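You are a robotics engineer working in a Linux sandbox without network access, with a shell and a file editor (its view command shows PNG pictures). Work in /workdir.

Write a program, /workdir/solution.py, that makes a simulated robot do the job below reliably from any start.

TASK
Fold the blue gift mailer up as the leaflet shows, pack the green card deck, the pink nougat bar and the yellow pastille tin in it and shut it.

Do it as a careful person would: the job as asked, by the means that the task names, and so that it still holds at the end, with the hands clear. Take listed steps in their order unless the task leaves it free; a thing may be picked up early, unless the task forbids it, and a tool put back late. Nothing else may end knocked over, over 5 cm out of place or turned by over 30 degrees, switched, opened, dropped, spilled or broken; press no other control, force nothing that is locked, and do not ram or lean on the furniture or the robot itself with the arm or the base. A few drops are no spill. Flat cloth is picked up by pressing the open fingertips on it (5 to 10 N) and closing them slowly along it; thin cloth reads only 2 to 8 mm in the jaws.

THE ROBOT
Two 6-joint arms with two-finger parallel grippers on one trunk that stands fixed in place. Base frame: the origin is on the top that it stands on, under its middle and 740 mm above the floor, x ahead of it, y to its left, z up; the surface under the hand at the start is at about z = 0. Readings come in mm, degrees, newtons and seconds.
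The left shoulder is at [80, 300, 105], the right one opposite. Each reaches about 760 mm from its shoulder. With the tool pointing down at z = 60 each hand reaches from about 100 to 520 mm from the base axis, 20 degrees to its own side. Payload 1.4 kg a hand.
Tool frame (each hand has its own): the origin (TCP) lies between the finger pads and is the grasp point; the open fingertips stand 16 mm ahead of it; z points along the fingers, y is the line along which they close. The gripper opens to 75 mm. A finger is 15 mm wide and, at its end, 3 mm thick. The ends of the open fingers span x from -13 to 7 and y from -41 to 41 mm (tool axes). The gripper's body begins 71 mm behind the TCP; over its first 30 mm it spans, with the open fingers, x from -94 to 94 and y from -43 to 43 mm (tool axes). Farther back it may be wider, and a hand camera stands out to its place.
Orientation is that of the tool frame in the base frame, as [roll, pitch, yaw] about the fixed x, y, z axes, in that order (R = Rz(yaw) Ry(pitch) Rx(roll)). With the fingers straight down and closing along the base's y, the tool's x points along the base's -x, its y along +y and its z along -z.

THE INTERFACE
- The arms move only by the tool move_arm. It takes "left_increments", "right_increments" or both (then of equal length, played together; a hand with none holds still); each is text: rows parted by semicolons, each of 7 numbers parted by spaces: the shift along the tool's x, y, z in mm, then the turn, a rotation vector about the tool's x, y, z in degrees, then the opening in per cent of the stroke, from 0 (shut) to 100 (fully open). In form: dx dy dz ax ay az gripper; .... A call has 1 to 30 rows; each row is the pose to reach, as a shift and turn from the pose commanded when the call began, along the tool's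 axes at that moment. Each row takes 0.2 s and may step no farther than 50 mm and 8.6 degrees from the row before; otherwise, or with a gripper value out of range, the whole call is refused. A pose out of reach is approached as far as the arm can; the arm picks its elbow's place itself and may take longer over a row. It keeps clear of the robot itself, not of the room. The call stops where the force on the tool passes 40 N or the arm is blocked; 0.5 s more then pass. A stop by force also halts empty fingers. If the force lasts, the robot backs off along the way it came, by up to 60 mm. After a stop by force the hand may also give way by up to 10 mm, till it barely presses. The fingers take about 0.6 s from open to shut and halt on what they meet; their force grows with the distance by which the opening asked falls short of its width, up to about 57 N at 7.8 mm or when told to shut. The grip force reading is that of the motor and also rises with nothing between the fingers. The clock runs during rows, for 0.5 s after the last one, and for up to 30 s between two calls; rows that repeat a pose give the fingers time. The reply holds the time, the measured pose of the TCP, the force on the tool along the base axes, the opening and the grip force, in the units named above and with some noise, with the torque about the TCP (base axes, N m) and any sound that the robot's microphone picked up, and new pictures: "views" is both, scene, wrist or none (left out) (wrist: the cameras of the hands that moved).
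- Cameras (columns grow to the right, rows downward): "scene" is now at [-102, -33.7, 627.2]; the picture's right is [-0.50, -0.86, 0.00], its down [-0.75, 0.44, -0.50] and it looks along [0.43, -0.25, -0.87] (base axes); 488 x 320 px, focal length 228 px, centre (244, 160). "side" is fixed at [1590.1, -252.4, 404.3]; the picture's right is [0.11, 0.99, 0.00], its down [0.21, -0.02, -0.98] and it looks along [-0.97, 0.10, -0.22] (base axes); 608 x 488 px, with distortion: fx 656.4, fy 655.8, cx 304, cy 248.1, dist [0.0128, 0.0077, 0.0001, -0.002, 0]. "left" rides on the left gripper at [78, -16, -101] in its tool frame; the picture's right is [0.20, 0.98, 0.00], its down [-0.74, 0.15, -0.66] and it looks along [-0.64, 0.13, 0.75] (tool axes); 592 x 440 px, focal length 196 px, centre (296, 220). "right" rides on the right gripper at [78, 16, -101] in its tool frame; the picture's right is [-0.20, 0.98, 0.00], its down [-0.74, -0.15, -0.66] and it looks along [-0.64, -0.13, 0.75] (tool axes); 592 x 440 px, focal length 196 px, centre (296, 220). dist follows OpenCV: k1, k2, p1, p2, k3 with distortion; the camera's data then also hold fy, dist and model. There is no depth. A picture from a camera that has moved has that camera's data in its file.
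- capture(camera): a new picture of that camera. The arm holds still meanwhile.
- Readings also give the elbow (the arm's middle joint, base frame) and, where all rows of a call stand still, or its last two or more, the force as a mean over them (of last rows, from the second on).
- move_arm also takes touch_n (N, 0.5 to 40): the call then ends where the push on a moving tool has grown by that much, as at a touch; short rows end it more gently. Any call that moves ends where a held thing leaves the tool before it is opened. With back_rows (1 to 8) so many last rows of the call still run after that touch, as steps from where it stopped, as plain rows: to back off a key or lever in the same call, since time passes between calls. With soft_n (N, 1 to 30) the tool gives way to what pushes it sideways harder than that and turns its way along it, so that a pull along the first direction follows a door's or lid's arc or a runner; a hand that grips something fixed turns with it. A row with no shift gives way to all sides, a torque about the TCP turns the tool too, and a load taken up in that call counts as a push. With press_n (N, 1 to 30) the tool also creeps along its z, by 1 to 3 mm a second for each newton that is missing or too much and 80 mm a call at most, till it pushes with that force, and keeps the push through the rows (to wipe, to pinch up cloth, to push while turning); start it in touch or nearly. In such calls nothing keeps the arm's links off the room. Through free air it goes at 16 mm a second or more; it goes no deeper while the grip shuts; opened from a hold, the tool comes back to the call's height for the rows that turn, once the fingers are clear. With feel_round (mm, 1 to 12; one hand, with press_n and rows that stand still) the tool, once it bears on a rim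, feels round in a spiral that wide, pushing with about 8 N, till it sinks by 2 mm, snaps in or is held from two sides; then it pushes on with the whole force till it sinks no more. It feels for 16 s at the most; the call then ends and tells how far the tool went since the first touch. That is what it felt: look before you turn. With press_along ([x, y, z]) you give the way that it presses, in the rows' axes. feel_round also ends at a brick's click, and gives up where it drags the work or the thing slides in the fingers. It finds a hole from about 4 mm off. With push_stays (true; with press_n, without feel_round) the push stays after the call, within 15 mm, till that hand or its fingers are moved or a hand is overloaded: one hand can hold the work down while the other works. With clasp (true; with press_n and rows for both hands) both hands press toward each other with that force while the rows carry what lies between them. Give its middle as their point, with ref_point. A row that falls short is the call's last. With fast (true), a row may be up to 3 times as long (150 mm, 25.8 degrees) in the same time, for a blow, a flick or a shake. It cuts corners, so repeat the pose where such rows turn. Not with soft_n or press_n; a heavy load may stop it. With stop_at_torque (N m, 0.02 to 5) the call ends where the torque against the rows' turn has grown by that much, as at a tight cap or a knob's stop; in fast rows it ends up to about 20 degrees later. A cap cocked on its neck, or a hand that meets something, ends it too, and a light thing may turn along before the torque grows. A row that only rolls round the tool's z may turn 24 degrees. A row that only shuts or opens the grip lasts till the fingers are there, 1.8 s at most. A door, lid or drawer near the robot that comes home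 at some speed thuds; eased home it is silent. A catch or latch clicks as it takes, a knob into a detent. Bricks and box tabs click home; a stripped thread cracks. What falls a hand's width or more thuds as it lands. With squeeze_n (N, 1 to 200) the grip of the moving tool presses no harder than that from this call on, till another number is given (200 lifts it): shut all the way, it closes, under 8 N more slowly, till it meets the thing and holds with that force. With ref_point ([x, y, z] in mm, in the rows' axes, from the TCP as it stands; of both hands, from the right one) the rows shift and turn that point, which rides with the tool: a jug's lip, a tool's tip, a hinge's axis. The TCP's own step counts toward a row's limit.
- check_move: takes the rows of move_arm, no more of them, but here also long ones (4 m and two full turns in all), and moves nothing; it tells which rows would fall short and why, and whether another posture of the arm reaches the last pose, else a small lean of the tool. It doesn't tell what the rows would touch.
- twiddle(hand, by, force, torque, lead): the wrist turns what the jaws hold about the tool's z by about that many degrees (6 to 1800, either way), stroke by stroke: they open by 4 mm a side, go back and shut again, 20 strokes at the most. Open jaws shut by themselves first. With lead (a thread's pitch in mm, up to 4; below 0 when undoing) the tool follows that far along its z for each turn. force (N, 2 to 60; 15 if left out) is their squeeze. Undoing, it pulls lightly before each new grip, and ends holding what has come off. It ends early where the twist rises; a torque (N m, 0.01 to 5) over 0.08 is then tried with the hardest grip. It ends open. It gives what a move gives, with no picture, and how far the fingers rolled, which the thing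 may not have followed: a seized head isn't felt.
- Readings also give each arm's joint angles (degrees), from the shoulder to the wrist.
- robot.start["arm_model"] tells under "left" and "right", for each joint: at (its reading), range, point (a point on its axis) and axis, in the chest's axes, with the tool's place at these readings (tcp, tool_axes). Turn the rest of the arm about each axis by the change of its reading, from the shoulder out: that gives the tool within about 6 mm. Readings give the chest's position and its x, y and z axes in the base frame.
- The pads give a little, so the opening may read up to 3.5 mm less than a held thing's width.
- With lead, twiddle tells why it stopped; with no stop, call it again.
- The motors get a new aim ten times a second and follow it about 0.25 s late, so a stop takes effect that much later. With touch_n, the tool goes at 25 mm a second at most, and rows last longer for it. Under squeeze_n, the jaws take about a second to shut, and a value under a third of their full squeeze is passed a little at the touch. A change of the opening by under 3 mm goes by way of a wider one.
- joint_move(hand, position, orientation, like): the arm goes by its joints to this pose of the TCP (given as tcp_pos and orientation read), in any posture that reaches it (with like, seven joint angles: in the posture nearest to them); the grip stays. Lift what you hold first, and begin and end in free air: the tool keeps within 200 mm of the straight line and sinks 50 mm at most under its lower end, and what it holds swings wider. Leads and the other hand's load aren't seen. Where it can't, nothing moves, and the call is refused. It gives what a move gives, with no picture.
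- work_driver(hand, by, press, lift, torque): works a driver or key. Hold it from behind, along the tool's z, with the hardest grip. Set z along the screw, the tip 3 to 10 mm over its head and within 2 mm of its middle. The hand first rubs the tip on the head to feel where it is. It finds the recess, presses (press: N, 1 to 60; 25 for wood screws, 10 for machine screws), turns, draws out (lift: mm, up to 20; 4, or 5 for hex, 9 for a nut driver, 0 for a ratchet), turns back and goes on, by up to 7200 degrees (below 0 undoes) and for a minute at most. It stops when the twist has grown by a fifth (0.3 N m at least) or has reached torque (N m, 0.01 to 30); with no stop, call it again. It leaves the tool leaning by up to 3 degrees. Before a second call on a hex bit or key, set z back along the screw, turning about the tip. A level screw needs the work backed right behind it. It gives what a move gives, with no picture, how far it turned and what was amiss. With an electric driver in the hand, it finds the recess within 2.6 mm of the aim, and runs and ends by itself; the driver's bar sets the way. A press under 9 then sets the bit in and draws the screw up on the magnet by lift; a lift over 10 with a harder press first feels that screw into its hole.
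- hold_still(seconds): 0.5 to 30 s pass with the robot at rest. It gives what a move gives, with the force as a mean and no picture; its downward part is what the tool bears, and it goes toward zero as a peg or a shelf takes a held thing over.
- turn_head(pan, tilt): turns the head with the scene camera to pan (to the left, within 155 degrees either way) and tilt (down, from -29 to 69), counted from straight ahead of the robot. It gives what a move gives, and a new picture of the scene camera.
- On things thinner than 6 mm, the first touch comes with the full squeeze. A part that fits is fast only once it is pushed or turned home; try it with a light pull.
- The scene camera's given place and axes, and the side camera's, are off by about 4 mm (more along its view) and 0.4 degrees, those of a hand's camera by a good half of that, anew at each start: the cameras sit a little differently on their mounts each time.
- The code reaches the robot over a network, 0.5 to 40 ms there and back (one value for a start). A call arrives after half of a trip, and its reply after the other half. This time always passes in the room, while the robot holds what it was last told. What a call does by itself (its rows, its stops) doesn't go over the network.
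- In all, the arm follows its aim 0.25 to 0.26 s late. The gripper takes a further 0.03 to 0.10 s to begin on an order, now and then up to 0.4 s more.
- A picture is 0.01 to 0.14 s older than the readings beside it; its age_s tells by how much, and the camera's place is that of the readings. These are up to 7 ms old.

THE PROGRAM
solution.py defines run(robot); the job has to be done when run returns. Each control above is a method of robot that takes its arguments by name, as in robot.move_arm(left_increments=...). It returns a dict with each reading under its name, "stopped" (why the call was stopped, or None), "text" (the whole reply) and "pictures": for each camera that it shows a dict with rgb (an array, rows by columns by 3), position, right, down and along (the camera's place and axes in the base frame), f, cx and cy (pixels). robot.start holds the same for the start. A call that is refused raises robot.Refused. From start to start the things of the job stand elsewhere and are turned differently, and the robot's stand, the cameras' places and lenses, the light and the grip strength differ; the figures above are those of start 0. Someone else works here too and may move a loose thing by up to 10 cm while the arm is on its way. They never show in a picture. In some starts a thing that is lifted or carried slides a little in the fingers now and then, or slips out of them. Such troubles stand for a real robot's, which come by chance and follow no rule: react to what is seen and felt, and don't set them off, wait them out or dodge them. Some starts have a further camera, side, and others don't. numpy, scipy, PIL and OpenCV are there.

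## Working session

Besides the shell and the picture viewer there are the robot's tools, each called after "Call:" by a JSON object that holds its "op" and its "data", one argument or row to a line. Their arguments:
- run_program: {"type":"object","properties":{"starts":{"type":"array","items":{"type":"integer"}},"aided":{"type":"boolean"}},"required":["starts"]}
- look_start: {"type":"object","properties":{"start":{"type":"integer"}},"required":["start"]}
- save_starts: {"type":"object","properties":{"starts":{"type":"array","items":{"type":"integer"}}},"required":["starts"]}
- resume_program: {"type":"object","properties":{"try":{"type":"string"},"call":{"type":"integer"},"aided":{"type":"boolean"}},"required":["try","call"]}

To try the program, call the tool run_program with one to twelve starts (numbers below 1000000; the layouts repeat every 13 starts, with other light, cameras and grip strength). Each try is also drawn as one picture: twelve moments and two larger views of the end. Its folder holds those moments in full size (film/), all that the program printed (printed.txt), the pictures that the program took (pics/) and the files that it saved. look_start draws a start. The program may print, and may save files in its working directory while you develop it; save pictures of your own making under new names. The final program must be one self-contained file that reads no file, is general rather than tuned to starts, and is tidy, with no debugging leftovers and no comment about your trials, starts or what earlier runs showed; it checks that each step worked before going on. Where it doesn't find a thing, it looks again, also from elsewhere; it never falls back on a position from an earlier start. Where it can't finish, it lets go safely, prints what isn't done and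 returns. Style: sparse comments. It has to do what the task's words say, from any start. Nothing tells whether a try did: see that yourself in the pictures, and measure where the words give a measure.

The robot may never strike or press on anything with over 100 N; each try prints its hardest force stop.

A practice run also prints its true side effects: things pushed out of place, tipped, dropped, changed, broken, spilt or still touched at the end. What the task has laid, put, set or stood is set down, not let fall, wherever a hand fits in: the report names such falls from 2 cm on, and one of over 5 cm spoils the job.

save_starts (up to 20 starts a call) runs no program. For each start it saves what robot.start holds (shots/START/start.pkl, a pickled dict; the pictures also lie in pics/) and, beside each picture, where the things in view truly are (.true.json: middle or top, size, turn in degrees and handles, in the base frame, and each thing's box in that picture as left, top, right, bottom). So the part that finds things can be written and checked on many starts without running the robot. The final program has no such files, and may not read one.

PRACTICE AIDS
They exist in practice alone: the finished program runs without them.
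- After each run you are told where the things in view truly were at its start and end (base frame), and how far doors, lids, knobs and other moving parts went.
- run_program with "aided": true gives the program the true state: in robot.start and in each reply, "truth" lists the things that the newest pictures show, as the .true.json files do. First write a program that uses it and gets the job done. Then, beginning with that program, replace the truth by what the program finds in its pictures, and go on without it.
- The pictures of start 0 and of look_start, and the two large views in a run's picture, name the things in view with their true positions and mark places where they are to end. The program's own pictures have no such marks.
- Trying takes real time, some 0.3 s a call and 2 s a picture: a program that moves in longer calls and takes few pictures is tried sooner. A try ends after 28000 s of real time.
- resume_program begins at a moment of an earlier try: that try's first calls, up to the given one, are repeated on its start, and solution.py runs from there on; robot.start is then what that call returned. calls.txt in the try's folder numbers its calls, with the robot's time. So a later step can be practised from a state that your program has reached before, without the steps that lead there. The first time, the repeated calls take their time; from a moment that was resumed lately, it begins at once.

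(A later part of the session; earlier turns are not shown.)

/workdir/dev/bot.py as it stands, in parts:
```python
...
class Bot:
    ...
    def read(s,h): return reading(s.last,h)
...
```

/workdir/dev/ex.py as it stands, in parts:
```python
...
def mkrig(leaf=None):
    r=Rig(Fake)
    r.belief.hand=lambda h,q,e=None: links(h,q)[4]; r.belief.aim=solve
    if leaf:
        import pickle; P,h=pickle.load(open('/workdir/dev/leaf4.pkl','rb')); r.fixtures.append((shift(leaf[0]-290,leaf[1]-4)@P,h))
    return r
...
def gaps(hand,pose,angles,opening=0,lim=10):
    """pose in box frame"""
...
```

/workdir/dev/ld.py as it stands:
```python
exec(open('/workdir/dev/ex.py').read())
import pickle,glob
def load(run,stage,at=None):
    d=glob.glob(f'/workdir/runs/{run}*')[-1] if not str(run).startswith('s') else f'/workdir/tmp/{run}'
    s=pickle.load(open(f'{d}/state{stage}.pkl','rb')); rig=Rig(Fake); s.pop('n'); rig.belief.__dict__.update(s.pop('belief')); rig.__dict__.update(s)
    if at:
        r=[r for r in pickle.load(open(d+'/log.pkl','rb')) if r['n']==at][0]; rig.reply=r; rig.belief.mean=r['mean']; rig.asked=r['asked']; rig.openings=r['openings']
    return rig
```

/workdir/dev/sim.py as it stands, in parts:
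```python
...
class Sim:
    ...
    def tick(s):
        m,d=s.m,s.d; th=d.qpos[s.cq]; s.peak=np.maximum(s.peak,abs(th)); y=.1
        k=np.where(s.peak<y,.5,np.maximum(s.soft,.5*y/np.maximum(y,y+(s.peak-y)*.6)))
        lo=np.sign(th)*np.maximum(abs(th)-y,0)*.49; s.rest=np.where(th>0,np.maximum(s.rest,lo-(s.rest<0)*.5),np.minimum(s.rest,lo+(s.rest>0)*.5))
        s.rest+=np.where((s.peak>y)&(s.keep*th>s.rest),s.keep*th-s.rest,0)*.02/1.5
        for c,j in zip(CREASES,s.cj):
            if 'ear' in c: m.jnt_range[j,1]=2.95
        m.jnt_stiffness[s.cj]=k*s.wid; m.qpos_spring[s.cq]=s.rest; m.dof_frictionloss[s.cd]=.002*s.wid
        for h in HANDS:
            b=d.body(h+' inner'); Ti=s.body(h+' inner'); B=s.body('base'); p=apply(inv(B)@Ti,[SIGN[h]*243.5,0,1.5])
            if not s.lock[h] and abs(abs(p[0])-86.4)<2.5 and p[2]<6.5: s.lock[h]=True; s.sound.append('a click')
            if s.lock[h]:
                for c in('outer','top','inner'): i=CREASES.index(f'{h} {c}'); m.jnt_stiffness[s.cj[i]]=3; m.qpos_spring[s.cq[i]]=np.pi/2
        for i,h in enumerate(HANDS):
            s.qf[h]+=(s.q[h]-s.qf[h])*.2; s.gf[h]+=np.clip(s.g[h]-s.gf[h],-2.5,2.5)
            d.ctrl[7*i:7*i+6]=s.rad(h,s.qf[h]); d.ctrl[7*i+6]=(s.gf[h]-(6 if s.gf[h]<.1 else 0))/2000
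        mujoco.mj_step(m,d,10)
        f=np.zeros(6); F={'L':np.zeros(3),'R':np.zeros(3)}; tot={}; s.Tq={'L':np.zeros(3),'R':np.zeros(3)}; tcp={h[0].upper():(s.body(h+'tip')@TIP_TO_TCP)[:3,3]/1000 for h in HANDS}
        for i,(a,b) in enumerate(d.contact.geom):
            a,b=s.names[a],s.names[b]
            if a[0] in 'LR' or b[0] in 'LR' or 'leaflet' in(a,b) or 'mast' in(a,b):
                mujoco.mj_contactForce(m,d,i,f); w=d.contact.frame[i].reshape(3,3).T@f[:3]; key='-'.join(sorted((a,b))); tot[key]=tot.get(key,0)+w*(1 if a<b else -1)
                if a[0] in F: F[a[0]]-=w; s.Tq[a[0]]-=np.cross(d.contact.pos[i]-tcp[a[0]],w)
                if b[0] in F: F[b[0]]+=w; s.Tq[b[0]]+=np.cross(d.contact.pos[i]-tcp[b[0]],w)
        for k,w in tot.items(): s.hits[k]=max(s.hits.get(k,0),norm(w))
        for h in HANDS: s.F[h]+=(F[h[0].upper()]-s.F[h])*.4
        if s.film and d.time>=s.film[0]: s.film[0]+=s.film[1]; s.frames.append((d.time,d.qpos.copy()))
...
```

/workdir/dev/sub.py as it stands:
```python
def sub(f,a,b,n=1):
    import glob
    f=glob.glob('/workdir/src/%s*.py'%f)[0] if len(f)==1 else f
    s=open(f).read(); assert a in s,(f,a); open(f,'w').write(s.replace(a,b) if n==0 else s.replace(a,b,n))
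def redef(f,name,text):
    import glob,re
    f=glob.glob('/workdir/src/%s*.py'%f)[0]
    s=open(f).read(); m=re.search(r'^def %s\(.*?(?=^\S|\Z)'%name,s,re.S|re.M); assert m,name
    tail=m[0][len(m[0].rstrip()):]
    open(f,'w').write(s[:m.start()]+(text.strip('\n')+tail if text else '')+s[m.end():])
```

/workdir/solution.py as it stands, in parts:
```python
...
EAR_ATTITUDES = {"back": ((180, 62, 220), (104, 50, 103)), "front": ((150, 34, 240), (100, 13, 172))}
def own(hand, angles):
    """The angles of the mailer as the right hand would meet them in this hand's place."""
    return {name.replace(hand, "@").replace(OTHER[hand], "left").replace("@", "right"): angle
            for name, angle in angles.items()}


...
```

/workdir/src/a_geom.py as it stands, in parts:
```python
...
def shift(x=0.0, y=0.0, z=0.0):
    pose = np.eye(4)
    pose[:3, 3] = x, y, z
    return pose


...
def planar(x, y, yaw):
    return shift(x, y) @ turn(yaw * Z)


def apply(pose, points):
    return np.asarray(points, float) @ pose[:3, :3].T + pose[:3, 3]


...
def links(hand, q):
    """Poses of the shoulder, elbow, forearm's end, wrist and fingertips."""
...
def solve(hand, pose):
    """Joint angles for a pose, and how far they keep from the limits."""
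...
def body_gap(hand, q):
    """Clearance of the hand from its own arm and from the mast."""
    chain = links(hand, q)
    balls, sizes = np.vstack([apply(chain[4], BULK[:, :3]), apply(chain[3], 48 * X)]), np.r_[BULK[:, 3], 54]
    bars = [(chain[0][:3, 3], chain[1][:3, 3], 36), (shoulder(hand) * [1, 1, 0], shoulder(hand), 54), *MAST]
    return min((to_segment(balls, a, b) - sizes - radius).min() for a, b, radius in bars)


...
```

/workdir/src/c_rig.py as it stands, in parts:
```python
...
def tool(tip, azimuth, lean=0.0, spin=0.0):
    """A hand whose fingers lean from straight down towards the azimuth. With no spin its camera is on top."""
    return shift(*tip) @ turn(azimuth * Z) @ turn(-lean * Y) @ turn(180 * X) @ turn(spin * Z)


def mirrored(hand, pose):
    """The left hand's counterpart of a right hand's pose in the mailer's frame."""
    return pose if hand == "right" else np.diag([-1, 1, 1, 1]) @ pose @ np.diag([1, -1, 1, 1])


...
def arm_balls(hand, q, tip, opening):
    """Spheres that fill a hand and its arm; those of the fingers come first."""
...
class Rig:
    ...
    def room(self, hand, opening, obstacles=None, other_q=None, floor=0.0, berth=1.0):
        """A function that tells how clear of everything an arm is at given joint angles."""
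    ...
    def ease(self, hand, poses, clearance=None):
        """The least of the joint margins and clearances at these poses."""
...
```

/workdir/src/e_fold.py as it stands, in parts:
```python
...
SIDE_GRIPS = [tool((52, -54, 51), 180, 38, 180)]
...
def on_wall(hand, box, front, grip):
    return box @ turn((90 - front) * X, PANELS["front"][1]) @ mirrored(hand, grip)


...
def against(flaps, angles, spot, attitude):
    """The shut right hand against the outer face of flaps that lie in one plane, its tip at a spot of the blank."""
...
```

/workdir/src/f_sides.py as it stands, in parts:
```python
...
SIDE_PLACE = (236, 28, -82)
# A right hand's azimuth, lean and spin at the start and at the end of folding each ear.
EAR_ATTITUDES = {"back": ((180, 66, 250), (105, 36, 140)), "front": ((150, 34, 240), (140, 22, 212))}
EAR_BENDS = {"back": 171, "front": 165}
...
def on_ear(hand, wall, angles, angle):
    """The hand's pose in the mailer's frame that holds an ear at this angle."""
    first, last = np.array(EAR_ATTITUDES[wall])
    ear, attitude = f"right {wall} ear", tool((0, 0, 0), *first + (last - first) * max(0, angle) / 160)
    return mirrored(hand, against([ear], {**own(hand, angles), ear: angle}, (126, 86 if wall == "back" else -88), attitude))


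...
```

```bash
cd /workdir; ./so 3 1 300 170 | grep -v '^ *m .* 0$' | grep -A62 "> fold_front" | grep -v "_place"
```

```text
> fold_front call 64 t104
 fit 69 ls 0.99 box [228.7 119.9 -114.8] t0 l[-0.3 1.6 0. ]
 fit 75 r 1.00 box [228.2 119.2 -114.2] t0 l[-0.1 1.6 -0. ] r[0.5 -1.8 0.3]
 m 78 t130 r d[-18 9 -6] F[-7 4 -1] o44.0 | 232 118 2 -114 0 F15
 m 79 t131 r d[-16 8 -4] F[-10 4 3] o43.9 | 232 118 2 -114 0 F30
 fit 80 r 1.00 box [229.3 119. -113.5] t0 l[-0.5 1.9 -0.1] r[0.6 -2. -1.5] F 30/30
 hits {'Lfin-base': 46, 'Rfin-table': 21, 'Rfin-front': 13}
 m 81 t138 r d[-6 2 4] F[-6 1 8] o44.0 | 233 116 2 -113 0 F134 lfe-3 rfe-3
 m 82 t141 r d[1 1 0] F[0 0 1] o44.0 | 233 116 2 -113 0 F76 lfe-0 rfe0
 fit 85 rl 0.99 box [234.9 124.4 -113.9] t0 l[-0.9 2. -0. ] r[-0.5 -1.3 -0.8] F 76/76
 hits {'Lfin-base': 40, 'Rfin-front': 15}
== done 1 call 87 t151 cpu33
== 2 lift the lid
> get_under_lid call 87 t151
 > bring right [216. 33. 0. -82.] ([222. 31. 57. -83.]) call 87 t151
 fit 89 r 1.00 box [235.1 124.5 -113.9] t0 r[-1.9 0.4 0.2] F 76/76
 m 91 t160 r d[1 3 2] F[-1 2 0] o2.7 | 218 38 3 -82 1
 fit 93 sr 1.00 box [215.3 36. -81.8] t1 r[-1.9 1.3 -0.1] F 76/76
 hits {'Rfin-front': 13}
 m 94 t163 l d[0 1 0] F[0 1 2] o0.0 | 218 37 2 -82 1
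 m 95 t164 r d[0 0 -1] F[0 1 -1] o2.7 | 224 32 54 -84 14
 m 96 t166 l d[0 1 0] F[1 3 -1] o0.0 | 223 31 54 -84 13
 m 97 t167 r d[2 -3 1] F[-1 -4 7] o2.7 | 219 35 4 -83 2 F79 B2 L2
 m 98 t169 r d[1 0 0] F[2 0 -2] o34.0 | 218 34 4 -84 3 F76
 hits {'Rfin-front': 15, 'Lfin-tuck': 4}
m 99 t170 r d[-1 -1 0] F[-1 0 -1] o0.0 | 218 33 4 -84 2
m 100 t171 r d[-1 0 0] F[-1 -1 2] o0.0 | 218 33 4 -84 2
fit 106 slr 0.98 box [216.3 30.6 -84.2] t0 l[-0.6 1.4 0.1] r[-1.9 -0.3 -0.4] F 76/76 B 2/2 L 2/2
m 107 t180 l d[2 1 1] F[1 0 3] o0.0 | 222 25 2 -86 0 F75 B74 L8 T2
m 108 t187 l d[0 0 1] F[2 0 0] o0.0 | 222 24 2 -86 0 B67 L45
m 109 t191 l d[-1 0 -1] F[0 -1 0] o0.0 | 222 23 2 -86 0 B39 L22 T0
 fit 113 slr 0.92 box [219. 22.9 -85.9] t0 l[0.5 1.8 1.1] r[-0.7 0.8 -0.4] F 76/75 B 38/39 L 12/22 lw 6/-0 rw 2/-0
 hits {'Lfin-tuck': 6, 'Rfin-base': 26, 'Rhous-front': 6}
== done 2 call 113 t193 cpu9
== 3 fold the back wall up
m 117 t199 r d[-2 1 5] F[2 0 20] o52.0 | 222 24 2 -86 0 B37
fit 123 slr 0.94 box [219.7 22.8 -86. ] t0 r[-0. 2.1 -1. ] F 76/76 B 38/37 L 21/21
m 124 t204 l d[0 1 0] F[0 0 1] o0.0 | 222 23 2 -86 0 B39
m 125 t211 l d[4 -1 4] F[-1 0 4] o0.0 | 222 23 2 -86 0 B125 L47
m 126 t217 l d[1 -2 2] F[-3 0 3] o0.0 | 222 23 2 -86 0 B82 L43
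m 127 t220 l d[0 0 -1] F[1 -1 -1] o0.0 | 222 24 2 -86 0 B69 L30
 fit 131 slr 0.99 box [219.5 22.8 -85.8] t0 l[-0.1 1.6 0. ] r[-0.3 2.1 -0.8] F 76/76 B 69/69 L 29/29
 hits {'Rfin-right inner': 23, 'Lfin-lid': 4}
== done 3 call 131 t221 cpu5
== 4 fold the left ears in
> fold_ears left call 131 t221
 > bring right [241. -43. 0. -86.] call 132 t223
 fit 134 r 1.00 box [219.2 22.6 -86. ] t0 r[-1.4 1. 0.6] F 76/76 B 69/70 L 30/29
 m 136 t232 r d[1 3 2] F[0 1 0] o2.7 | 244 -38 3 -86 1
 fit 138 sr 0.96 box [241.7 -41.6 -86. ] t1 r[-3.2 0.9 0.3] F 76/76 B 69/70 L 30/30
 hits {'Rfin-front': 14}
 > fold_ear left back call 138 t232
 fit 140 l 0.97 box [242.1 -41.4 -86. ] t0 l[-0.1 1.9 -0.5] r[-1.6 1.3 0.3] F 76/76 B 69/70 L 30/30
 m 141 t242 l d[3 6 4] F[-1 4 6] o0.0 | 252 -48 2 -90 0 B39 L66 lbe125 lw138
 m 142 t245 l d[4 6 3] F[-2 2 4] o0.0 | 256 -50 2 -90 0 B35 L70 lbe120 lw131
 m 143 t250 l d[1 -1 1] F[0 -2 0] o0.0 | 245 -40 2 -86 0 B71 L41 lbe67 lw74
 fit 145 ls 0.92 box [244.5 -42.2 -85.9] t0 l[0.2 -0.9 1. ] r[-2.8 -1. 0.6] F 76/75 B 79/71 L 30/41 lbe 69/67 lw 0/74
```

```bash
cd /workdir; cat > tmp/q.py <<'E'
import pickle,glob
for f in sorted(glob.glob('/workdir/runs/03[0-5]*/log.pkl')):
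    o=[];T={}
    for r in pickle.load(open(f,'rb')):
        for t in r.get('truth') or []: T[t['name'].replace('blue gift mailer','').strip()]=t.get('now')
        v=tuple(round(T.get(k) or 0) for k in('back wall','lid','tuck flap' if 'tuck flap' in T else 'lid tuck'))
        if v[0]>3 and (not o or max(abs(a-b) for a,b in zip(v,o[-1][1]))>1): o.append((round(r['clock']),v))
    print(f[14:24],*['%d:%s'%(t,'/'.join(map(str,v))) for t,v in o])
E
python tmp/q.py; grep -n "soft=\|keep=" dev/sim.py | cut -c1-200
```

```text
030_start3
031_start3
032_start3
033_start3
034_start3 226:6/4/0 227:18/10/1 229:33/11/1 230:44/11/2 232:56/11/2 234:67/12/3 235:31/12/3 236:31/0/3 244:31/0/1
035_start3 201:4/3/0 209:74/9/3 216:92/6/3 220:47/1/1 242:133/2/1 248:85/2/1 250:72/1/1
25:    def __init__(s,seed,err=1.,mu=1.2,mut=.5,soft=.09,keep=.57,jit=0):
26:        s.rng=r=np.random.default_rng(seed); s.L=L=layout(seed%13); st=pickle.load(open(f'/workdir/shots/{seed%13}/start.pkl','rb')); s.G=[]; meshes=[]; s.soft=soft; s.keep=keep
```

```bash
cd /workdir; sed -i 's/(s.keep\*th>s.rest),s.keep\*th-s.rest,0)/(.61*(th-.148)>s.rest),.61*(th-.148)-s.rest,0)/' dev/sim.py; time ./rs 3 2 9 moves=1; ./so 3 2 300 170 | grep "^ *m.* L[0-9]"; ./so 3 6 200 150 | grep -A24 "> brace"; ./so 3 0 3 150
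```

```text
failed
m 101 t172 r d[6 5 5] F[-1 -1 12] o0.0 | 219 35 2 -83 0 B4 L3
m 107 t180 l d[2 0 1] F[3 1 0] o0.0 | 222 30 2 -85 0 B73 L13 T2
m 108 t187 l d[0 0 1] F[0 -1 1] o0.0 | 222 28 2 -85 0 B62 L46
m 109 t191 l d[-1 0 0] F[-1 -2 0] o0.0 | 221 28 2 -85 0 B35 L20 T0
real	0m9.587s
user	0m9.193s
sys	0m0.234s
```

```bash
cd /workdir; ./so 3 2 8 170; rm -f tmp/a.png; ./film 3 176 184 8 "(-480,-60,200)" "(0,90,90)" 360
```

```text
m 108 t187 l d[0 0 1] F[0 -1 1] o0.0 | 222 28 2 -85 0 B62 L46
m 109 t191 l d[-1 0 0] F[-1 -2 0] o0.0 | 221 28 2 -85 0 B35 L20 T0
m 110 t193 r d[0 1 -1] F[-1 -2 0] o0.0 | 221 28 2 -85 0
 fit 113 slr 0.98 box [218.5 27.3 -84.6] t0 l[-0.2 1.5 1.2] r[-0.9 0.6 -0.2] F 76/75 B 35/34 L 18/20
 hits {'Lfin-tuck': 4, 'Rfin-base': 28, 'Rhous-front': 5}
FAILED ['run:66', 'lift_lid:284', 'swing_back:273'] Trouble('the back wall does not stay up')
end t192.8 {} box [218.5 27.3 -84.6] t0 l[-0.2 1.5 1.2] r[-0.9 0.6 -0.2] F 76/75 B 35/34 L 18/20
items ([423.4, 389.7, 8.1], -0.3, 0) ([229.0, -412.0, 8.0], 85.0, 0) ([36.9, -469.6, 8.1], 0.0, 0)
```

View /workdir/tmp/a.png

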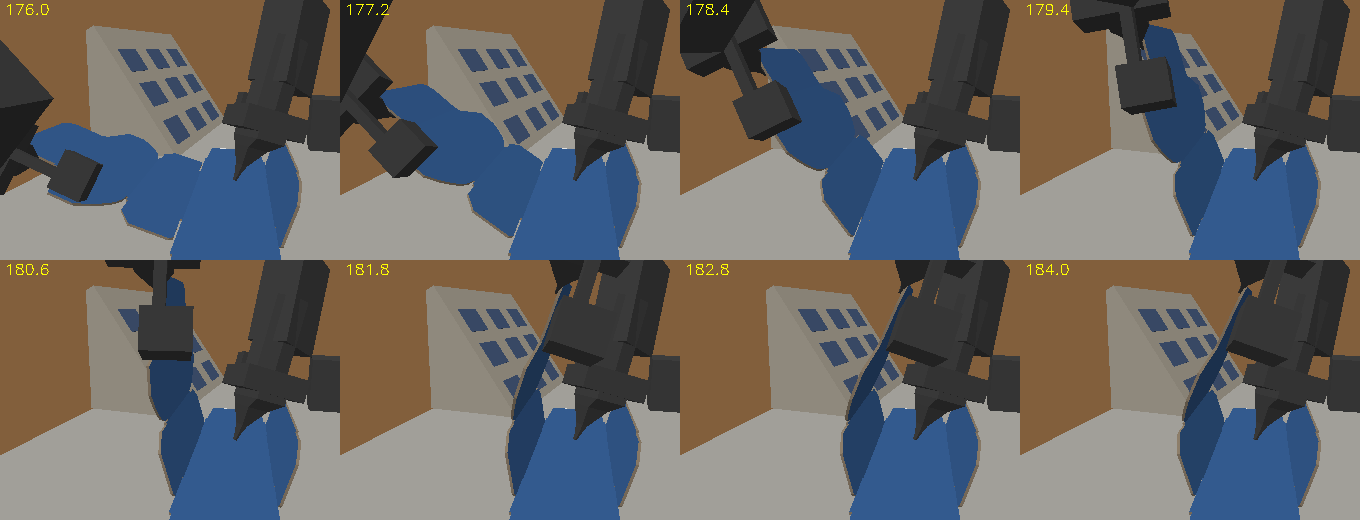

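```bash
cd /workdir; sed -i 's/abs(th)); y=.1$/abs(th)); y=.148/; s/np.maximum(s.soft,.5\*y\/np.maximum(y,y+(s.peak-y)\*.6))/.074\/(.45*s.peak+.081)/' dev/sim.py; time ./rs 3 2 9 moves=1; ./so 3 2 300 170 | grep "^ *m.* L[0-9]"; ./so 3 6 200 150 | grep -A24 "> brace"; ./so 3 2 3 150
```

```text
failed
 m 97 t167 r d[2 -3 1] F[0 -5 6] o2.7 | 220 35 4 -83 2 F79 L2
m 107 t180 l d[3 1 1] F[3 2 1] o0.0 | 222 25 2 -86 0 B74 L7 T2
m 108 t187 l d[1 0 1] F[0 -1 1] o0.0 | 221 24 2 -86 0 B94 L5
m 124 t211 l d[6 -1 2] F[0 -1 2] o0.0 | 218 23 2 -86 0 B131 L5 lbe-2 rbe-2
m 125 t217 l d[1 0 -1] F[-2 0 1] o0.0 | 218 23 2 -86 0 B83 L0 rbe-0
 > brace_walls left call 194 t346
 > hold_upright right call 194 t346
 m 195 t347 r d[2 1 1] F[0 0 2] o2.8 | 242 33 2 -87 0 F91
 hits {'Lfin-front': 14, 'Rfin-front': 9}
 m 196 t351 l d[0 0 0] F[2 -1 1] o58.0 | 242 33 2 -87 0
 fit 198 lr 0.84 box [239.9 31.4 -86.3] t0 l[0.3 -0.6 1.5] r[-3. 0.5 0.2] F 90/91 B 71/70 lfe 97/96 lbe 86/85 lw 13/13 rfe 96/91 rbe 82/81 rw 2/69 ro 
 m 199 t353 l d[10 -11 16] F[-2 -1 9] o57.9 | 239 33 2 -86 0 B89 lbe96
 m 200 t354 l d[15 -20 27] F[-2 -2 15] o57.8 | 238 34 2 -86 0
 m 201 t355 l d[15 -20 27] F[0 2 18] o57.8 | 237 34 2 -86 1 ro19
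 m 202 t356 l d[14 -21 27] F[-4 -2 13] o57.8 | 238 35 2 -86 0 ro16
 m 203 t356 l d[14 -21 28] F[-2 0 14] o57.9 | 238 35 2 -85 0
 m 204 t357 l d[15 -20 28] F[-4 1 17] o57.8 | 238 36 2 -85 0 lbe94
 m 205 t358 l d[15 -20 28] F[-2 -1 17] o57.9 | 239 36 2 -85 0
 m 206 t359 l d[15 -20 28] F[0 1 14] o58.0 | 240 36 2 -85 0 lfe88 lbe91 ro13
 m 207 t359 l d[15 -20 29] F[1 0 13] o58.2 | 240 37 2 -85 0 lfe78 lbe89 rbe80 ro11
 m 208 t361 r d[0 1 0] F[0 -1 0] o34.0 | 240 37 2 -85 0 ro15
 fit 211 lrs 0.82 box [238.1 35.4 -85.1] t0 l[0.8 -0.6 0.9] r[-2.6 0.3 0.3] F 88/91 B 90/89 lfe 97/77 lbe 86/89 lw 13/13 rfe 96/91 rbe 82/81 rw 3/69 r
 hits {'Rfin-front': 10, 'Lfin-left back ear': 20, 'Lfin-left front ear': 11}
== done 6 call 211 t361 cpu10
== 7 roll the right wall
> roll_side right call 211 t361
 m 212 t365 r d[1 0 -1] F[2 -1 -1] o0.0 | 240 37 2 -85 0 rw68
 m 213 t369 r d[-1 0 0] F[0 -1 1] o72.0 | 241 36 3 -85 1 F89 B91 lfe84 lbe91 rbe90 rw84 ro87 rt4 ri3
 m 214 t370 r d[18 3 22] F[5 -15 12] o72.5 | 250 46 16 -79 9 F91 lfe108 lbe86 lo9 rfe90 rw108 ro90 rt6 ri1
 m 215 t372 r d[1 -1 0] F[1 -2 -1] o71.9 | 226 133 8 -84 3 F72 B69 lfe92 lo2 rfe92 rbe83 rw72 ro60 rt1
FAILED ['run:66', '<lambda>:12', 'roll_side:179', 'check:65'] Trouble('the mailer is not as it should be')
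end t383.9 {'Lfin-left back ear': 12, 'Lfin-left front ear': 22, 'Rfin-right wing': 3, 'Rfin-right inner': 24, 'Lfin-front': 19, 'Lheel-left front ear
items ([423.4, 389.7, 8.1], -0.3, 0) ([229.0, -412.0, 8.0], 85.0, 0) ([36.9, -469.6, 8.1], 0.0, 0)
real	0m53.307s
user	0m52.281s
sys	0m0.386s
```

```bash
cd /workdir; cat > tmp/q.py <<'E'
exec(open('/workdir/dev/ld.py').read())
rig=mkrig()
box=planar(228,45,-96); held=solve('left',on_wall('left',box,76,SIDE_GRIPS[0]))[0]; rig.openings['left']=0; room=rig.room('right',0,rig.fixtures,held,-30)
def ev(e):
    EAR_ATTITUDES['back']=((180,66,250),e); A={'front':76,'back':70}
    try: ease=min(rig.ease('right',[box@on_ear('right','back',A,a)@shift(z=-b)],room) for a,b in((171,0),(35,0),(62,25)))
    except ValueError: return
    if ease>-2 or e[0]==115:
        g={}; A['back']=74
        for a in (40,65,90,115,140,171):
            for k,v in gaps('right',on_ear('right','back',A,a),{**A,'right back ear':a},lim=16).items():
                if k not in('fin-rbe','fin-back'): g[k]=min(v,g.get(k,99))
        return (min(ease,*g.values(),99),int(ease),e,g)
print(ev((115,50,113))); print(ev((105,36,140)))
R=[r for r in map(ev,itertools.product(range(95,140,10),range(40,65,6),range(100,150,10))) if r]
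for r in sorted(R,key=lambda r:-r[0])[:6]: print(r)
E
python tmp/q.py
```

```text
(np.float64(-2.1660068021643255), -2, (115, 50, 113), {'heel-rw': 13, 'cam-ri': 7, 'palm-rfe': 6, 'palm-front': 11, 'cam-rfe': 14})
(6, 22, (105, 36, 140), {'heel-rw': 9, 'cam-rfe': 6, 'fin-lid': 12, 'palm-lid': 11})
(9, 29, (125, 46, 120), {'heel-rw': 9, 'cam-ri': 9, 'palm-rw': 15})
(8, 15, (115, 40, 120), {'heel-rw': 8, 'cam-ri': 12, 'palm-rw': 16, 'palm-rfe': 16})
(8, 21, (115, 40, 130), {'heel-rw': 8, 'cam-ri': 14, 'palm-rw': 16, 'palm-rfe': 16, 'cam-rfe': 9})
(8, 29, (125, 46, 130), {'heel-rw': 8, 'cam-ri': 11, 'palm-rw': 15, 'palm-rfe': 15})
(8, 26, (125, 46, 140), {'heel-rw': 8, 'cam-ri': 13, 'palm-rw': 15, 'cam-rfe': 8})
(8, 27, (135, 52, 140), {'heel-rw': 8, 'cam-ri': 9, 'fin-rw': 15, 'palm-rw': 14})
```

```bash
cd /workdir; ./so 3 4 300 170 | grep -A8 "fold_ear .* back"; rm -f tmp/a.png; T=$(./so 3 5 300 | grep "fold_ear right back" | sed 's/.* t//'); ./film 3 $((T+1)) $((T+15)) 12 "(420,-100,420)" "(90,60,60)" 420
```

```text
 > fold_ear left back call 137 t233
 m 138 t236 l d[0 1 0] F[1 1 -2] o0.0 | 234 -44 2 -88 0
 fit 139 l 0.99 box [230. -45.9 -88. ] t0 l[-0.3 2.2 -0.7] r[-1.9 2.3 0.2] F 76/76 B 69/70
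 m 140 t242 l d[0 1 1] F[-1 1 2] o0.0 | 239 -48 2 -89 0 F75 B61 lbe150 lw12
 m 141 t246 l d[-1 2 0] F[-2 1 -1] o0.0 | 239 -48 2 -89 0 B58 lbe147
 m 142 t250 l d[1 -1 1] F[0 -2 0] o0.0 | 234 -44 2 -88 0 B70 lbe85
 fit 144 ls 0.93 box [230.5 -46.5 -88. ] t0 l[-0.1 1.2 -0.3] r[-2.4 1.9 0.2] F 76/76 B 70/70 lbe 84/85 lw 3/13
 hits {'Rfin-front': 12, 'Lfin-left back ear': 4, 'Lheel-left wing': 11}
 > fold_ear left front call 144 t250
--
 > fold_ear right back call 158 t277
 m 159 t280 r d[1 -1 0] F[0 1 -1] o0.0 | 228 22 2 -106 1
 fit 160 r 1.00 box [225.7 21.2 -106.1] t1 l[1.4 -0.6 0.7] F 76/75 B 70/70 lfe 99/96 lbe 86/85 lw 12/12
 m 161 t287 r d[0 -4 2] F[-1 -4 4] o0.0 | 238 28 2 -104 0 B66 rbe141 rw71
 m 162 t290 r d[-1 -2 0] F[-2 1 0] o0.0 | 236 26 2 -105 0 B60 rbe143
 m 163 t294 r d[0 1 0] F[1 -1 0] o0.0 | 228 22 3 -106 1 B71 rbe82 rw69
 fit 165 rs 0.93 box [225.9 20.4 -105.6] t1 l[0.4 -1.2 0.4] r[-0.8 0.3 0.2] F 76/75 B 71/71 lfe 98/96 lbe 86/85 lw 12/13 rbe 84/82 rw 0/69
 hits {'Lfin-front': 17, 'Rfin-right back ear': 6, 'Rheel-right wing': 14, 'Rhous-right wing': 2}
 > fold_ear right front call 165 t294
```

View /workdir/tmp/a.png

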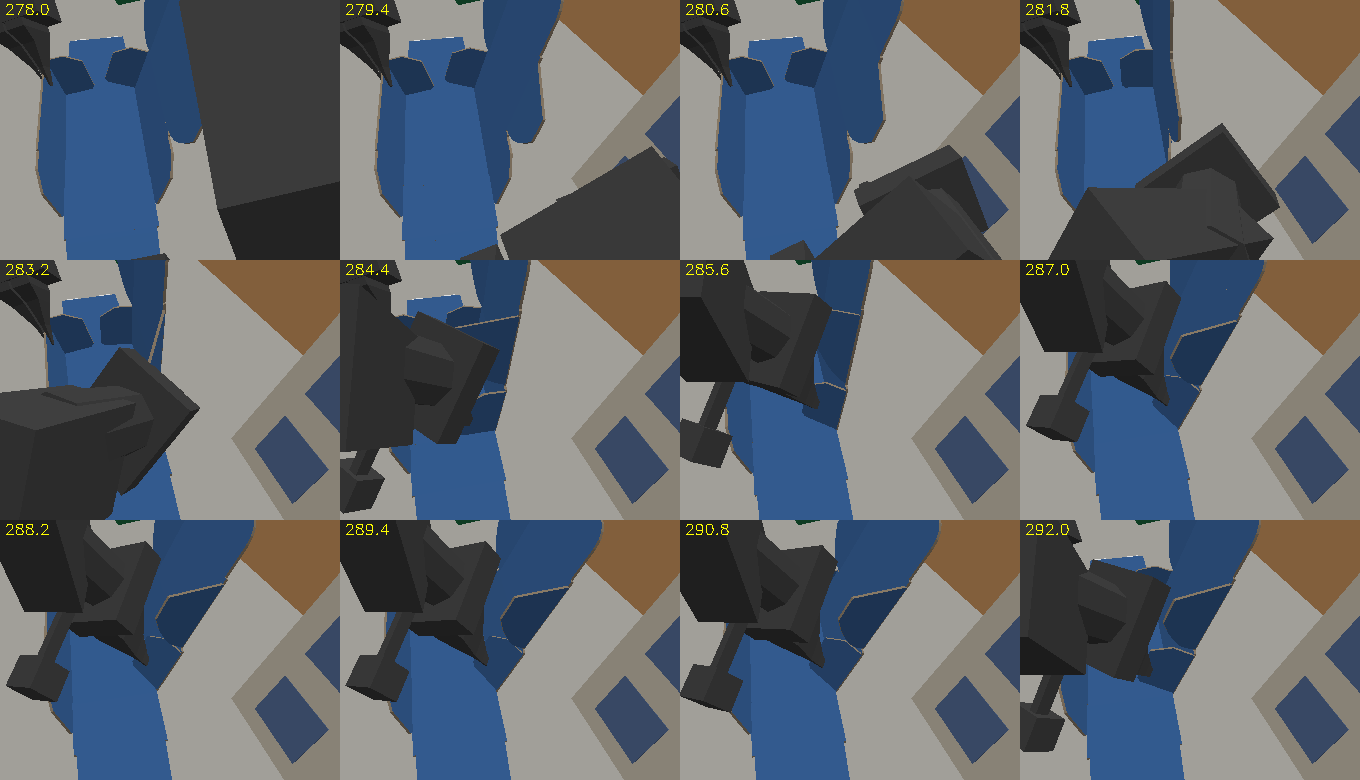

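```bash
cd /workdir; cat > tmp/e.py <<'E'
exec(open('/workdir/dev/sub.py').read())
sub('f','''# A right hand's azimuth, lean and spin at the start and at the end of folding each ear.
EAR_ATTITUDES = {"back": ((180, 66, 250), (105, 36, 140)), "front": ((150, 34, 240), (140, 22, 212))}''',
'''# A right hand's azimuth, lean and spin at the start, in the middle and at the end of folding each ear.
EAR_ATTITUDES = {"back": ((180, 66, 250), (150, 58, 185), (122, 45, 112)),
                 "front": ((150, 34, 240), (145, 28, 226), (140, 22, 211))}''')
sub('f','''    first, last = np.array(EAR_ATTITUDES[wall])
    ear, attitude = f"right {wall} ear", tool((0, 0, 0), *first + (last - first) * max(0, angle) / 160)
    return mirrored(hand, against([ear], {**own(hand, angles), ear: angle}, (126, 86 if wall == "back" else -88), attitude))''',
'''    attitude = tool((0, 0, 0), *[np.interp(angle, (0, 80, 168), values) for values in zip(*EAR_ATTITUDES[wall])])
    ear, spot = f"right {wall} ear", (126, 86 if wall == "back" else -88)
    return mirrored(hand, against([ear], {**own(hand, angles), ear: angle}, spot, attitude))''')
E
python tmp/e.py; cat > tmp/q.py <<'E'
exec(open('/workdir/dev/ld.py').read())
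rig=mkrig()
box=planar(228,45,-96); held=solve('left',on_wall('left',box,76,SIDE_GRIPS[0]))[0]; rig.openings['left']=0; room=rig.room('right',0,rig.fixtures,held,-30)
def ev(e):
    EAR_ATTITUDES['back']=((180,66,250),e,(122,45,112)); A={'front':76,'back':70}
    try: ease=min(rig.ease('right',[box@on_ear('right','back',A,a)@shift(z=-b)],room) for a,b in((80,0),(35,0),(62,25),(125,0),(171,0)))
    except ValueError: return
    if ease>5:
        g={}
        for a in (20,40,60,80,105):
            P=on_ear('right','back',A,a)
            for k,v in gaps('right',P,{**A,'back':88 if a<90 else 76,'right back ear':a},lim=16).items():
                if k not in('fin-rbe','fin-back','heel-rbe'): g[k]=min(v,g.get(k,99))
        return (min(ease/2,*g.values(),99),int(ease),e,g)
print(ev((150,58,185))); print(ev((142,51,195))); print(ev((147,58,181)))
R=[r for r in map(ev,itertools.product(range(130,181,10),range(50,76,6),range(170,261,15))) if r]
for r in sorted(R,key=lambda r:-r[0])[:6]: print(r)
E
python tmp/q.py
```

```text
(-6, 24, (150, 58, 185), {'cam-ri': 8, 'fin-rw': 1, 'heel-rw': -6, 'palm-rw': 1})
(-8, 31, (142, 51, 195), {'fin-rw': 0, 'heel-rw': -8, 'palm-rw': -3})
(-6, 23, (147, 58, 181), {'cam-ri': 8, 'fin-rw': 2, 'heel-rw': -6, 'palm-rw': 3})
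(np.float64(7.26084333512452), 14, (130, 50, 260), {'palm-rw': 12, 'cam-rfe': 15})
(7, 23, (140, 50, 260), {'palm-rw': 7, 'heel-rw': 8})
(np.float64(6.738488273768553), 13, (170, 74, 245), {'palm-ri': 14, 'fin-rw': 15, 'palm-rw': 7, 'heel-rw': 10, 'cam-ri': 8})
(np.float64(6.457979258062437), 12, (140, 56, 260), {'palm-rw': 14, 'cam-rfe': 15, 'heel-rw': 14})
(6, 16, (140, 56, 245), {'palm-rw': 6, 'fin-rw': 9, 'heel-rw': 9, 'cam-rfe': 15})
(np.float64(5.7504312966013345), 11, (150, 62, 245), {'palm-rw': 8, 'fin-rw': 11, 'heel-rw': 11, 'cam-rfe': 15})
```

```bash
cd /workdir; cat > tmp/q.py <<'E'
exec(open('/workdir/dev/ld.py').read())
rig=mkrig()
box=planar(228,45,-96); held=solve('left',on_wall('left',box,76,SIDE_GRIPS[0]))[0]; rig.openings['left']=0; room=rig.room('right',0,rig.fixtures,held,-30)
def ev(e):
    EAR_ATTITUDES['back']=((180,66,250),(139,53,255),e); A={'front':76,'back':70}
    try: ease=[rig.ease('right',[box@on_ear('right','back',A,a)@shift(z=-b)],room) for a,b in((171,0),(125,0),(148,0))]
    except ValueError: return
    if min(ease)>12:
        g={}
        for a in (105,125,148,171):
            P=on_ear('right','back',A,a)
            for k,v in gaps('right',P,{**A,'back':80 if a<110 else 72,'right back ear':a},lim=16).items():
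                if k not in('fin-rbe','fin-back','heel-rbe'): g[k]=min(v,g.get(k,99))
        return (int(min(min(ease)/2,*g.values(),99)),int(min(ease)),e,g)
R=[r for r in map(ev,itertools.product(range(85,146,10),range(10,56,9),range(120,261,20))) if r]
for r in sorted(R,key=lambda r:-r[0]-r[2][2]/30)[:8]: print(r)
E
python tmp/q.py
```

```text
(7, 27, (125, 55, 260), {'heel-rw': 10, 'palm-rw': 10, 'cam-front': 7, 'fin-rw': 12})
(6, 12, (115, 46, 260), {'heel-rw': 13, 'palm-rw': 10, 'palm-rfe': 16, 'cam-front': 15, 'fin-rw': 13})
(6, 18, (105, 37, 240), {'heel-rw': 8, 'palm-rw': 6, 'cam-front': 12, 'fin-lid': 9, 'fin-rw': 11})
(5, 16, (115, 55, 260), {'palm-rw': 14, 'cam-front': 5, 'palm-rfe': 10})
(5, 36, (105, 37, 220), {'heel-rw': 5, 'palm-rw': 8, 'cam-front': 7, 'fin-lid': 9, 'heel-lid': 8, 'palm-lid': 7, 'palm-tuck': 14, 'fin-rw': 14})
(4, 41, (115, 46, 240), {'heel-rw': 11, 'palm-rw': 10, 'cam-front': 4, 'fin-lid': 11, 'fin-rw': 14})
(4, 15, (95, 37, 220), {'heel-rw': 10, 'palm-rw': 9, 'cam-front': 4, 'fin-lid': 10, 'heel-lid': 14, 'palm-lid': 9, 'palm-tuck': 14})
(2, 36, (125, 46, 260), {'heel-rw': 2, 'palm-rw': 3, 'fin-lid': 12, 'fin-rw': 9})
```

```bash
cd /workdir; sed -i 's/(150, 58, 185), (122, 45, 112)/(139, 53, 255), (119, 49, 256)/' src/f_sides.py; time ./rs 3 4 9 moves=1; ./so 3 4 300 170 | grep -A7 "fold_ear .* back"; ./so 3 6 200 150 | grep -A18 "> brace" | tail -n 12; ./so 3 4 3 190
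```

```text
 > fold_ear left back call 137 t233
 m 138 t236 l d[0 1 0] F[0 1 -2] o0.0 | 234 -44 2 -88 0
 fit 139 l 0.99 box [230.1 -45.9 -88. ] t0 l[-0.5 2.1 -0.5] r[-2. 2.1 0.3] F 76/76 B 69/70
 m 140 t242 l d[0 2 -2] F[-2 1 -1] o0.0 | 238 -48 2 -89 0 B60 lbe147
 m 141 t245 l d[0 1 0] F[-1 -1 0] o0.0 | 238 -48 2 -89 0
 m 142 t247 l d[1 -1 1] F[1 -1 0] o0.0 | 234 -44 2 -88 0 B70 lbe85
 fit 144 ls 0.94 box [231.1 -47.2 -88. ] t0 l[-1.1 1. -0.7] r[-2.8 1.2 0. ] F 76/76 B 70/70 lbe 88/85
 hits {'Rfin-front': 10, 'Lfin-left back ear': 4}
--
 > fold_ear right back call 158 t273
 m 159 t276 r d[0 -1 0] F[-2 0 -1] o0.0 | 219 41 3 -101 1
 fit 160 r 0.99 box [217.2 40.5 -100.7] t1 l[2.5 -1.6 0.8] r[0.5 1.7 -1.6] F 75/75 B 70/70 lfe 100/96 lbe 88/85
 m 161 t282 r d[0 -1 -1] F[-2 1 0] o0.0 | 225 44 2 -100 0 B61 rbe149
 m 162 t285 r d[0 0 0] F[1 -2 0] o0.0 | 224 44 2 -100 0
 m 163 t288 r d[0 0 0] F[-2 0 0] o0.0 | 220 42 2 -101 0 B70 rbe86
 fit 165 rs 0.99 box [217.6 40.6 -100.5] t0 l[0.9 -1. 0.4] r[0.9 1.8 -0.9] F 75/74 B 70/70 lfe 100/96 lbe 86/84 rbe 84/86
 hits {'Lfin-front': 16, 'Rfin-right back ear': 4}
 m 200 t347 l d[16 -18 25] F[0 2 19] o57.9 | 245 35 2 -88 0 lbe94
 m 201 t347 l d[16 -18 25] F[-4 -2 14] o57.9 | 245 36 2 -88 0
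 m 202 t348 l d[15 -18 25] F[-2 0 14] o57.9 | 245 37 2 -88 0
 m 203 t349 l d[15 -18 26] F[-3 2 15] o57.9 | 245 37 2 -88 0 lbe92
 m 204 t350 l d[14 -18 25] F[-2 -1 17] o57.9 | 245 37 2 -88 0 lbe90
 m 205 t350 l d[15 -19 26] F[-1 1 15] o58.0 | 245 38 2 -87 0 lfe87 lbe89
 m 206 t351 l d[15 -19 26] F[1 -2 8] o58.1 | 245 38 2 -87 0 lfe79 ro18
 m 207 t352 l d[14 -19 27] F[1 -2 12] o58.1 | 245 38 2 -88 0 lfe71 lbe86
 m 208 t353 r d[0 1 -1] F[1 1 0] o34.0 | 245 38 3 -88 1 ro19
 fit 211 lrs 0.95 box [242.8 37.4 -87.5] t1 l[1.9 -0.3 0.9] r[-1.2 0.7 -0.3] F 87/91 B 91/90 lfe 99/71 lbe 86/86 rfe 92/92 rbe 85/85 ro 21/19
 hits {'Rfin-front': 12, 'Lfin-left back ear': 19, 'Lfin-left front ear': 11}
== done 6 call 211 t353 cpu9
ALL DONE
end t426.0 {} box [241.6 -24.2 -100.9] t0 l[-1.4 -0.2 1.1] r[-2.5 0.9 0.4] F 91/85 B 91/85 lfe 99/91 lbe 86/90 lo 89/90 lt 90/90 li 90/90 rfe 93/90 rbe 84/90 ro 93/90 rt 89/90 ri 90/90
items ([423.4, 389.7, 8.1], -0.3, 0) ([229.0, -412.0, 8.0], 85.0, 0) ([36.9, -469.6, 8.0], 0.0, 0)
real	0m44.427s
user	0m44.028s
sys	0m0.262s
```

```bash
cd /workdir; ./mk 4 9 035_start3 moves=1
```

```text
resume at call 140
```

Call:
{"op": "resume_program", "data": {
  "try": "035_start3",
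  "call": 140,
  "aided": true
}}

```text
start 3: the program ran to its end; ended at 359 s after 53 calls; force stops 0; side effects: gift box front is still touched; picture: runs/048_start3/film.png
truly, at the start (base frame, mm): blue gift mailer middle [184.0, 52.0, 2.0], turned -112.0 degrees; green card deck middle [422.0, 190.0, 8.0], turned 55.0 degrees; blue gift mailer inside top [188.0, 50.0, 3.0], turned -112.0 degrees; pink nougat bar middle [229.0, -412.0, 8.0], turned 85.0 degrees; yellow pastille tin middle [254.0, -214.0, 8.0], turned 125.0 degrees; mailer leaflet middle [428.0, -342.0, 133.0], turned -94.0 degrees; blue gift mailer left inner wall middle [262.0, 246.0, 2.0], turned to 0.0 degrees (shut 90.0, open 0.0); blue gift mailer left wall top middle [248.0, 209.0, 2.0], turned to 0.0 degrees (shut 90.0, open 0.0); blue gift mailer right lid wing middle [309.0, -116.0, 2.0], turned to 0.0 degrees (shut 90.0, open 0.0); blue gift mailer left back ear middle [309.0, 124.0, 2.0], turned to 0.0 degrees (shut 90.0, open 0.0); blue gift mailer left outer wall middle [233.0, 172.0, 2.0], turned to -0.0 degrees (shut 90.0, open 0.0); blue gift mailer left lid wing middle [391.0, 86.0, 2.0], turned to 0.0 degrees (shut 90.0, open 0.0); blue gift mailer right back ear middle [224.0, -87.0, 2.0], turned to 0.0 degrees (shut 90.0, open 0.0); blue gift mailer right inner wall middle [106.0, -142.0, 2.0], turned to 0.0 degrees (shut 90.0, open 0.0); blue gift mailer right wall top middle [121.0, -106.0, 2.0], turned to 0.0 degrees (shut 90.0, open 0.0); blue gift mailer left front ear middle [144.0, 191.0, 2.0], turned to -0.0 degrees (shut 90.0, open 0.0)
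truly, at the end (base frame, mm): blue gift mailer middle [238.0, 21.0, 2.0], turned -87.0 degrees; green card deck middle [424.0, 365.0, 8.0], turned 120.0 degrees; blue gift mailer inside top [242.0, 22.0, 3.0], turned -87.0 degrees; pink nougat bar middle [229.0, -412.0, 8.0], turned 85.0 degrees; yellow pastille tin middle [73.0, -467.0, 8.0], turned 0.0 degrees; blue gift mailer left front ear middle [204.0, 109.0, 36.0], turned to 91.8 degrees (shut 90.0, open 0.0); blue gift mailer front wall middle [185.0, 19.0, 38.0], turned to 90.8 degrees (shut 90.0, open 0.0); blue gift mailer right inner wall middle [249.0, -187.0, 2.0], turned to 0.4 degrees (shut 90.0, open 0.0); blue gift mailer left outer wall middle [231.0, 151.0, 2.0], turned to 0.1 degrees (shut 90.0, open 0.0); blue gift mailer left back ear middle [287.0, 115.0, 44.0], turned to 88.4 degrees (shut 90.0, open 0.0); blue gift mailer right wall top middle [247.0, -148.0, 2.0], turned to -0.4 degrees (shut 90.0, open 0.0); blue gift mailer left wall top middle [229.0, 191.0, 2.0], turned to -0.1 degrees (shut 90.0, open 0.0); blue gift mailer back wall middle [312.0, 25.0, 32.0], turned to 56.6 degrees (shut 90.0, open 0.0); blue gift mailer right front ear middle [213.0, -69.0, 36.0], turned to 92.8 degrees (shut 90.0, open 0.0); blue gift mailer left inner wall middle [227.0, 230.0, 2.0], turned to 0.0 degrees (shut 90.0, open 0.0); blue gift mailer right outer wall middle [245.0, -108.0, 2.0], turned to 0.2 degrees (shut 90.0, open 0.0)
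truly, parts that move: blue gift mailer left inner wall turns from 90 (shut) to 0 (open) degrees: 0 at the start, 0 to 0.1 on the way, 0 at the end; blue gift mailer left wall top turns from 90 (shut) to 0 (open) degrees: 0 at the start, -0.1 to 0 on the way, -0.1 at the end; blue gift mailer right lid wing turns from 90 (shut) to 0 (open) degrees: 0 at the start, 0 to 0.8 on the way, 0.8 at the end; blue gift mailer left back ear turns from 90 (shut) to 0 (open) degrees: 0 at the start, 0 to 155 on the way, 88.4 at the end; blue gift mailer left outer wall turns from 90 (shut) to 0 (open) degrees: -0 at the start, -0 to 0.2 on the way, 0.1 at the end; blue gift mailer left lid wing turns from 90 (shut) to 0 (open) degrees: 0 at the start, 0 to 1.4 on the way, 1.3 at the end; blue gift mailer right back ear turns from 90 (shut) to 0 (open) degrees: 0 at the start, 0 to 158.5 on the way, 90.6 at the end; blue gift mailer right inner wall turns from 90 (shut) to 0 (open) degrees: 0 at the start, 0 to 0.4 on the way, 0.4 at the end
failed
```

```bash
cd /workdir; ./so 048 4 290 150 | grep "^ *m .*[lr][fb]e1\|!!"; ./so 048 6 190 190 | grep -A100 "> brace" | grep -v "fit .* [lr] [01]" | grep -v "work_place\|side_place"
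```

```text
 m 150 t275 l d[0 2 -2] F[0 2 0] o0.0 | 224 -60 2 -86 0 B54 lbe155
 m 157 t291 l d[0 7 -1] F[0 3 0] o0.0 | 226 -61 2 -87 0 lfe161
 m 172 t324 r d[0 -2 -1] F[-1 -2 0] o0.0 | 202 56 2 -100 0 B49 rbe158
 m 180 t341 r d[1 -7 -1] F[2 -1 1] o0.0 | 204 57 2 -101 0 B55 rfe164
 !! 193 stopp stopped in row 15 (right hand): the arm was blocked; the commanded pose is now the measured one
```

```bash
cd /workdir; ./so 048 6 7 190; rm -f tmp/a.png; python - <<'E'
import cv2,glob,pickle
im=cv2.imread(sorted(glob.glob('/workdir/runs/048_start3/film/*'))[-1]); print(im.shape); cv2.imwrite('/workdir/tmp/a.png',im)
for r in pickle.load(open('/workdir/runs/048_start3/log.pkl','rb'))[-2:]: print(r['right_joint angles'],r['asked']['right'].round(),r['right_tcp_pos'],r['right_contact_force'],r['right_wrist_torque'],{k:v[:3,3].round() for k,v in r['more']['items'].items()})
E
```

```text
 > hold_upright left call 191 t354
 m 192 t356 l d[2 -2 2] F[0 1 1] o2.6 | 238 21 2 -87 0 F91
 !! 193 stopp stopped in row 15 (right hand): the arm was blocked; the commanded pose is now the measured one
 m 193 t359 r d[1 -13 5] F[0 -1 -1] o0.0 | 238 21 2 -87 0 B57
FAILED ['run:1850', '<lambda>:1771', 'raise_side:1735', 'prise_side:1712', 'travel:889', 'go:816', 'move:809'] Trouble('a move ended early: stopped in row 15 (right hand): the arm was blocke
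end t359.1 {} box [235.6 29.6 -86.9] err [-2.4 8.6 0.1] z2 t0 F 90/91 B 54/57 lfe 97/92 lbe 90/88 rfe 97/93 rbe 95/91
items ([424.0, 365.0, 8.0], 120.0, 0) ([229.0, -412.0, 8.0], 85.0, 0) ([73.0, -467.0, 8.0], 0.0, 0)
(400, 640, 3)
[-25.6, -19.8, 0.0, 112.1, 71.5, 89.9, -0.2] [-25. -20. 112.  72.  90.   0.] [242.7, -387.2, 160.7] [-0.3, -0.4, -0.5] [-0.01, 0.01, 0.0] {'pink nougat bar': array([ 230., -406.,    0.]), 'green card deck': array([420., 370.,   0.]), 'yellow pastille tin': array([  80., -470.,    0.])}
[-21.7, 22.3, 0.0, 120.7, 80.4, 43.6, -49.3] [-22.  28. 122.  82.  38. -56.] [234.0, -264.3, 54.8] [-0.3, -0.7, -1.1] [0.0, 0.01, 0.02] {'pink nougat bar': array([ 230., -406.,    0.]), 'green card deck': array([420., 370.,   0.]), 'yellow pastille tin': array([  80., -470.,    0.])}
```

View /workdir/tmp/a.png

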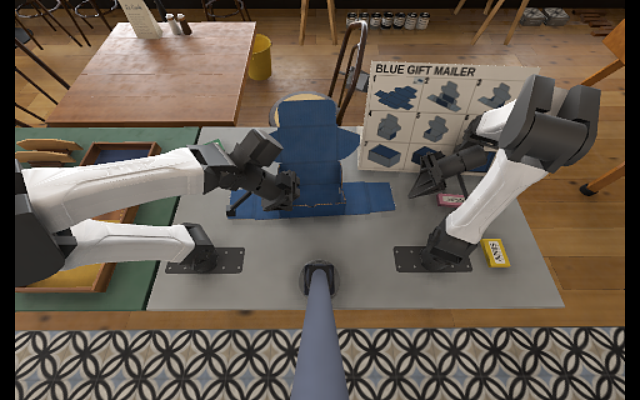

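```bash
cd /workdir; cat > tmp/q.py <<'E'
exec(open('/workdir/dev/ld.py').read())
import pickle,json
st=pickle.load(open('/workdir/runs/048_start3/state6.pkl','rb')); L=pickle.load(open('/workdir/runs/048_start3/log.pkl','rb')); r=L[-1]
print(r['text'][:330]); print(L[-2]['clock'],r['clock'])
for t in json.load(open(glob.glob('/workdir/shots/3/pics/*scene*.true.json')[0])):
    if 'leaflet' in str(t): print(t)
P,half=st['fixtures'][-1]; print(P.round(2)[:3],half)
for q in (np.delete(r['right_joint angles'],2),r['asked']['right']):
    b=arm_balls('right',q,links('right',q)[4],0); l=apply(inv(P),b[:,:3]); g=norm(np.maximum(abs(l)-half,0),axis=1)-b[:,3]; i=g.argsort()[:3]; print(i,g[i],b[i[0]],body_gap('right',q),solve('right',links('right',q)[4])[1])
E
python tmp/q.py; tail -n 1 runs/048_start3/calls.txt | cut -c1-1200
```

```text
clock: 359.1
left_tcp_pos: [175.6, 77.0, 75.3]
left_orientation: [-176.8, 41.4, 96.3]
left_contact_force: [-0.6, 1.1, -0.7]
left_wrist_torque: [0.04, -0.04, -0.01]
left_opening: 2.6
left_grip_force: 35.1
left_joint angles: [51.4, -27.9, 0.0, 142.9, 29.9, 66.5, -25.9]
left_elbow: [-5.0, 381.1, 338.0]
right_tcp_pos: [234.0, -264.3
355.6 359.1
[[  -0.1    0.6   -0.8  473.1]
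 [  -1.    -0.     0.  -342.1]
 [   0.     0.8    0.6   90.1]] [210. 152.  66.]
[22 21 23] [22.7 34.1 37.1] [ 325.5 -331.1   68.2   20. ] 27.460413506886425 7.59999999999998
[22 40 21] [15.7 27.6 28.4] [ 324.7 -321.9   54.2   20. ] 27.172971919629262 6.216635865267776
193 359.1 s move_arm
```

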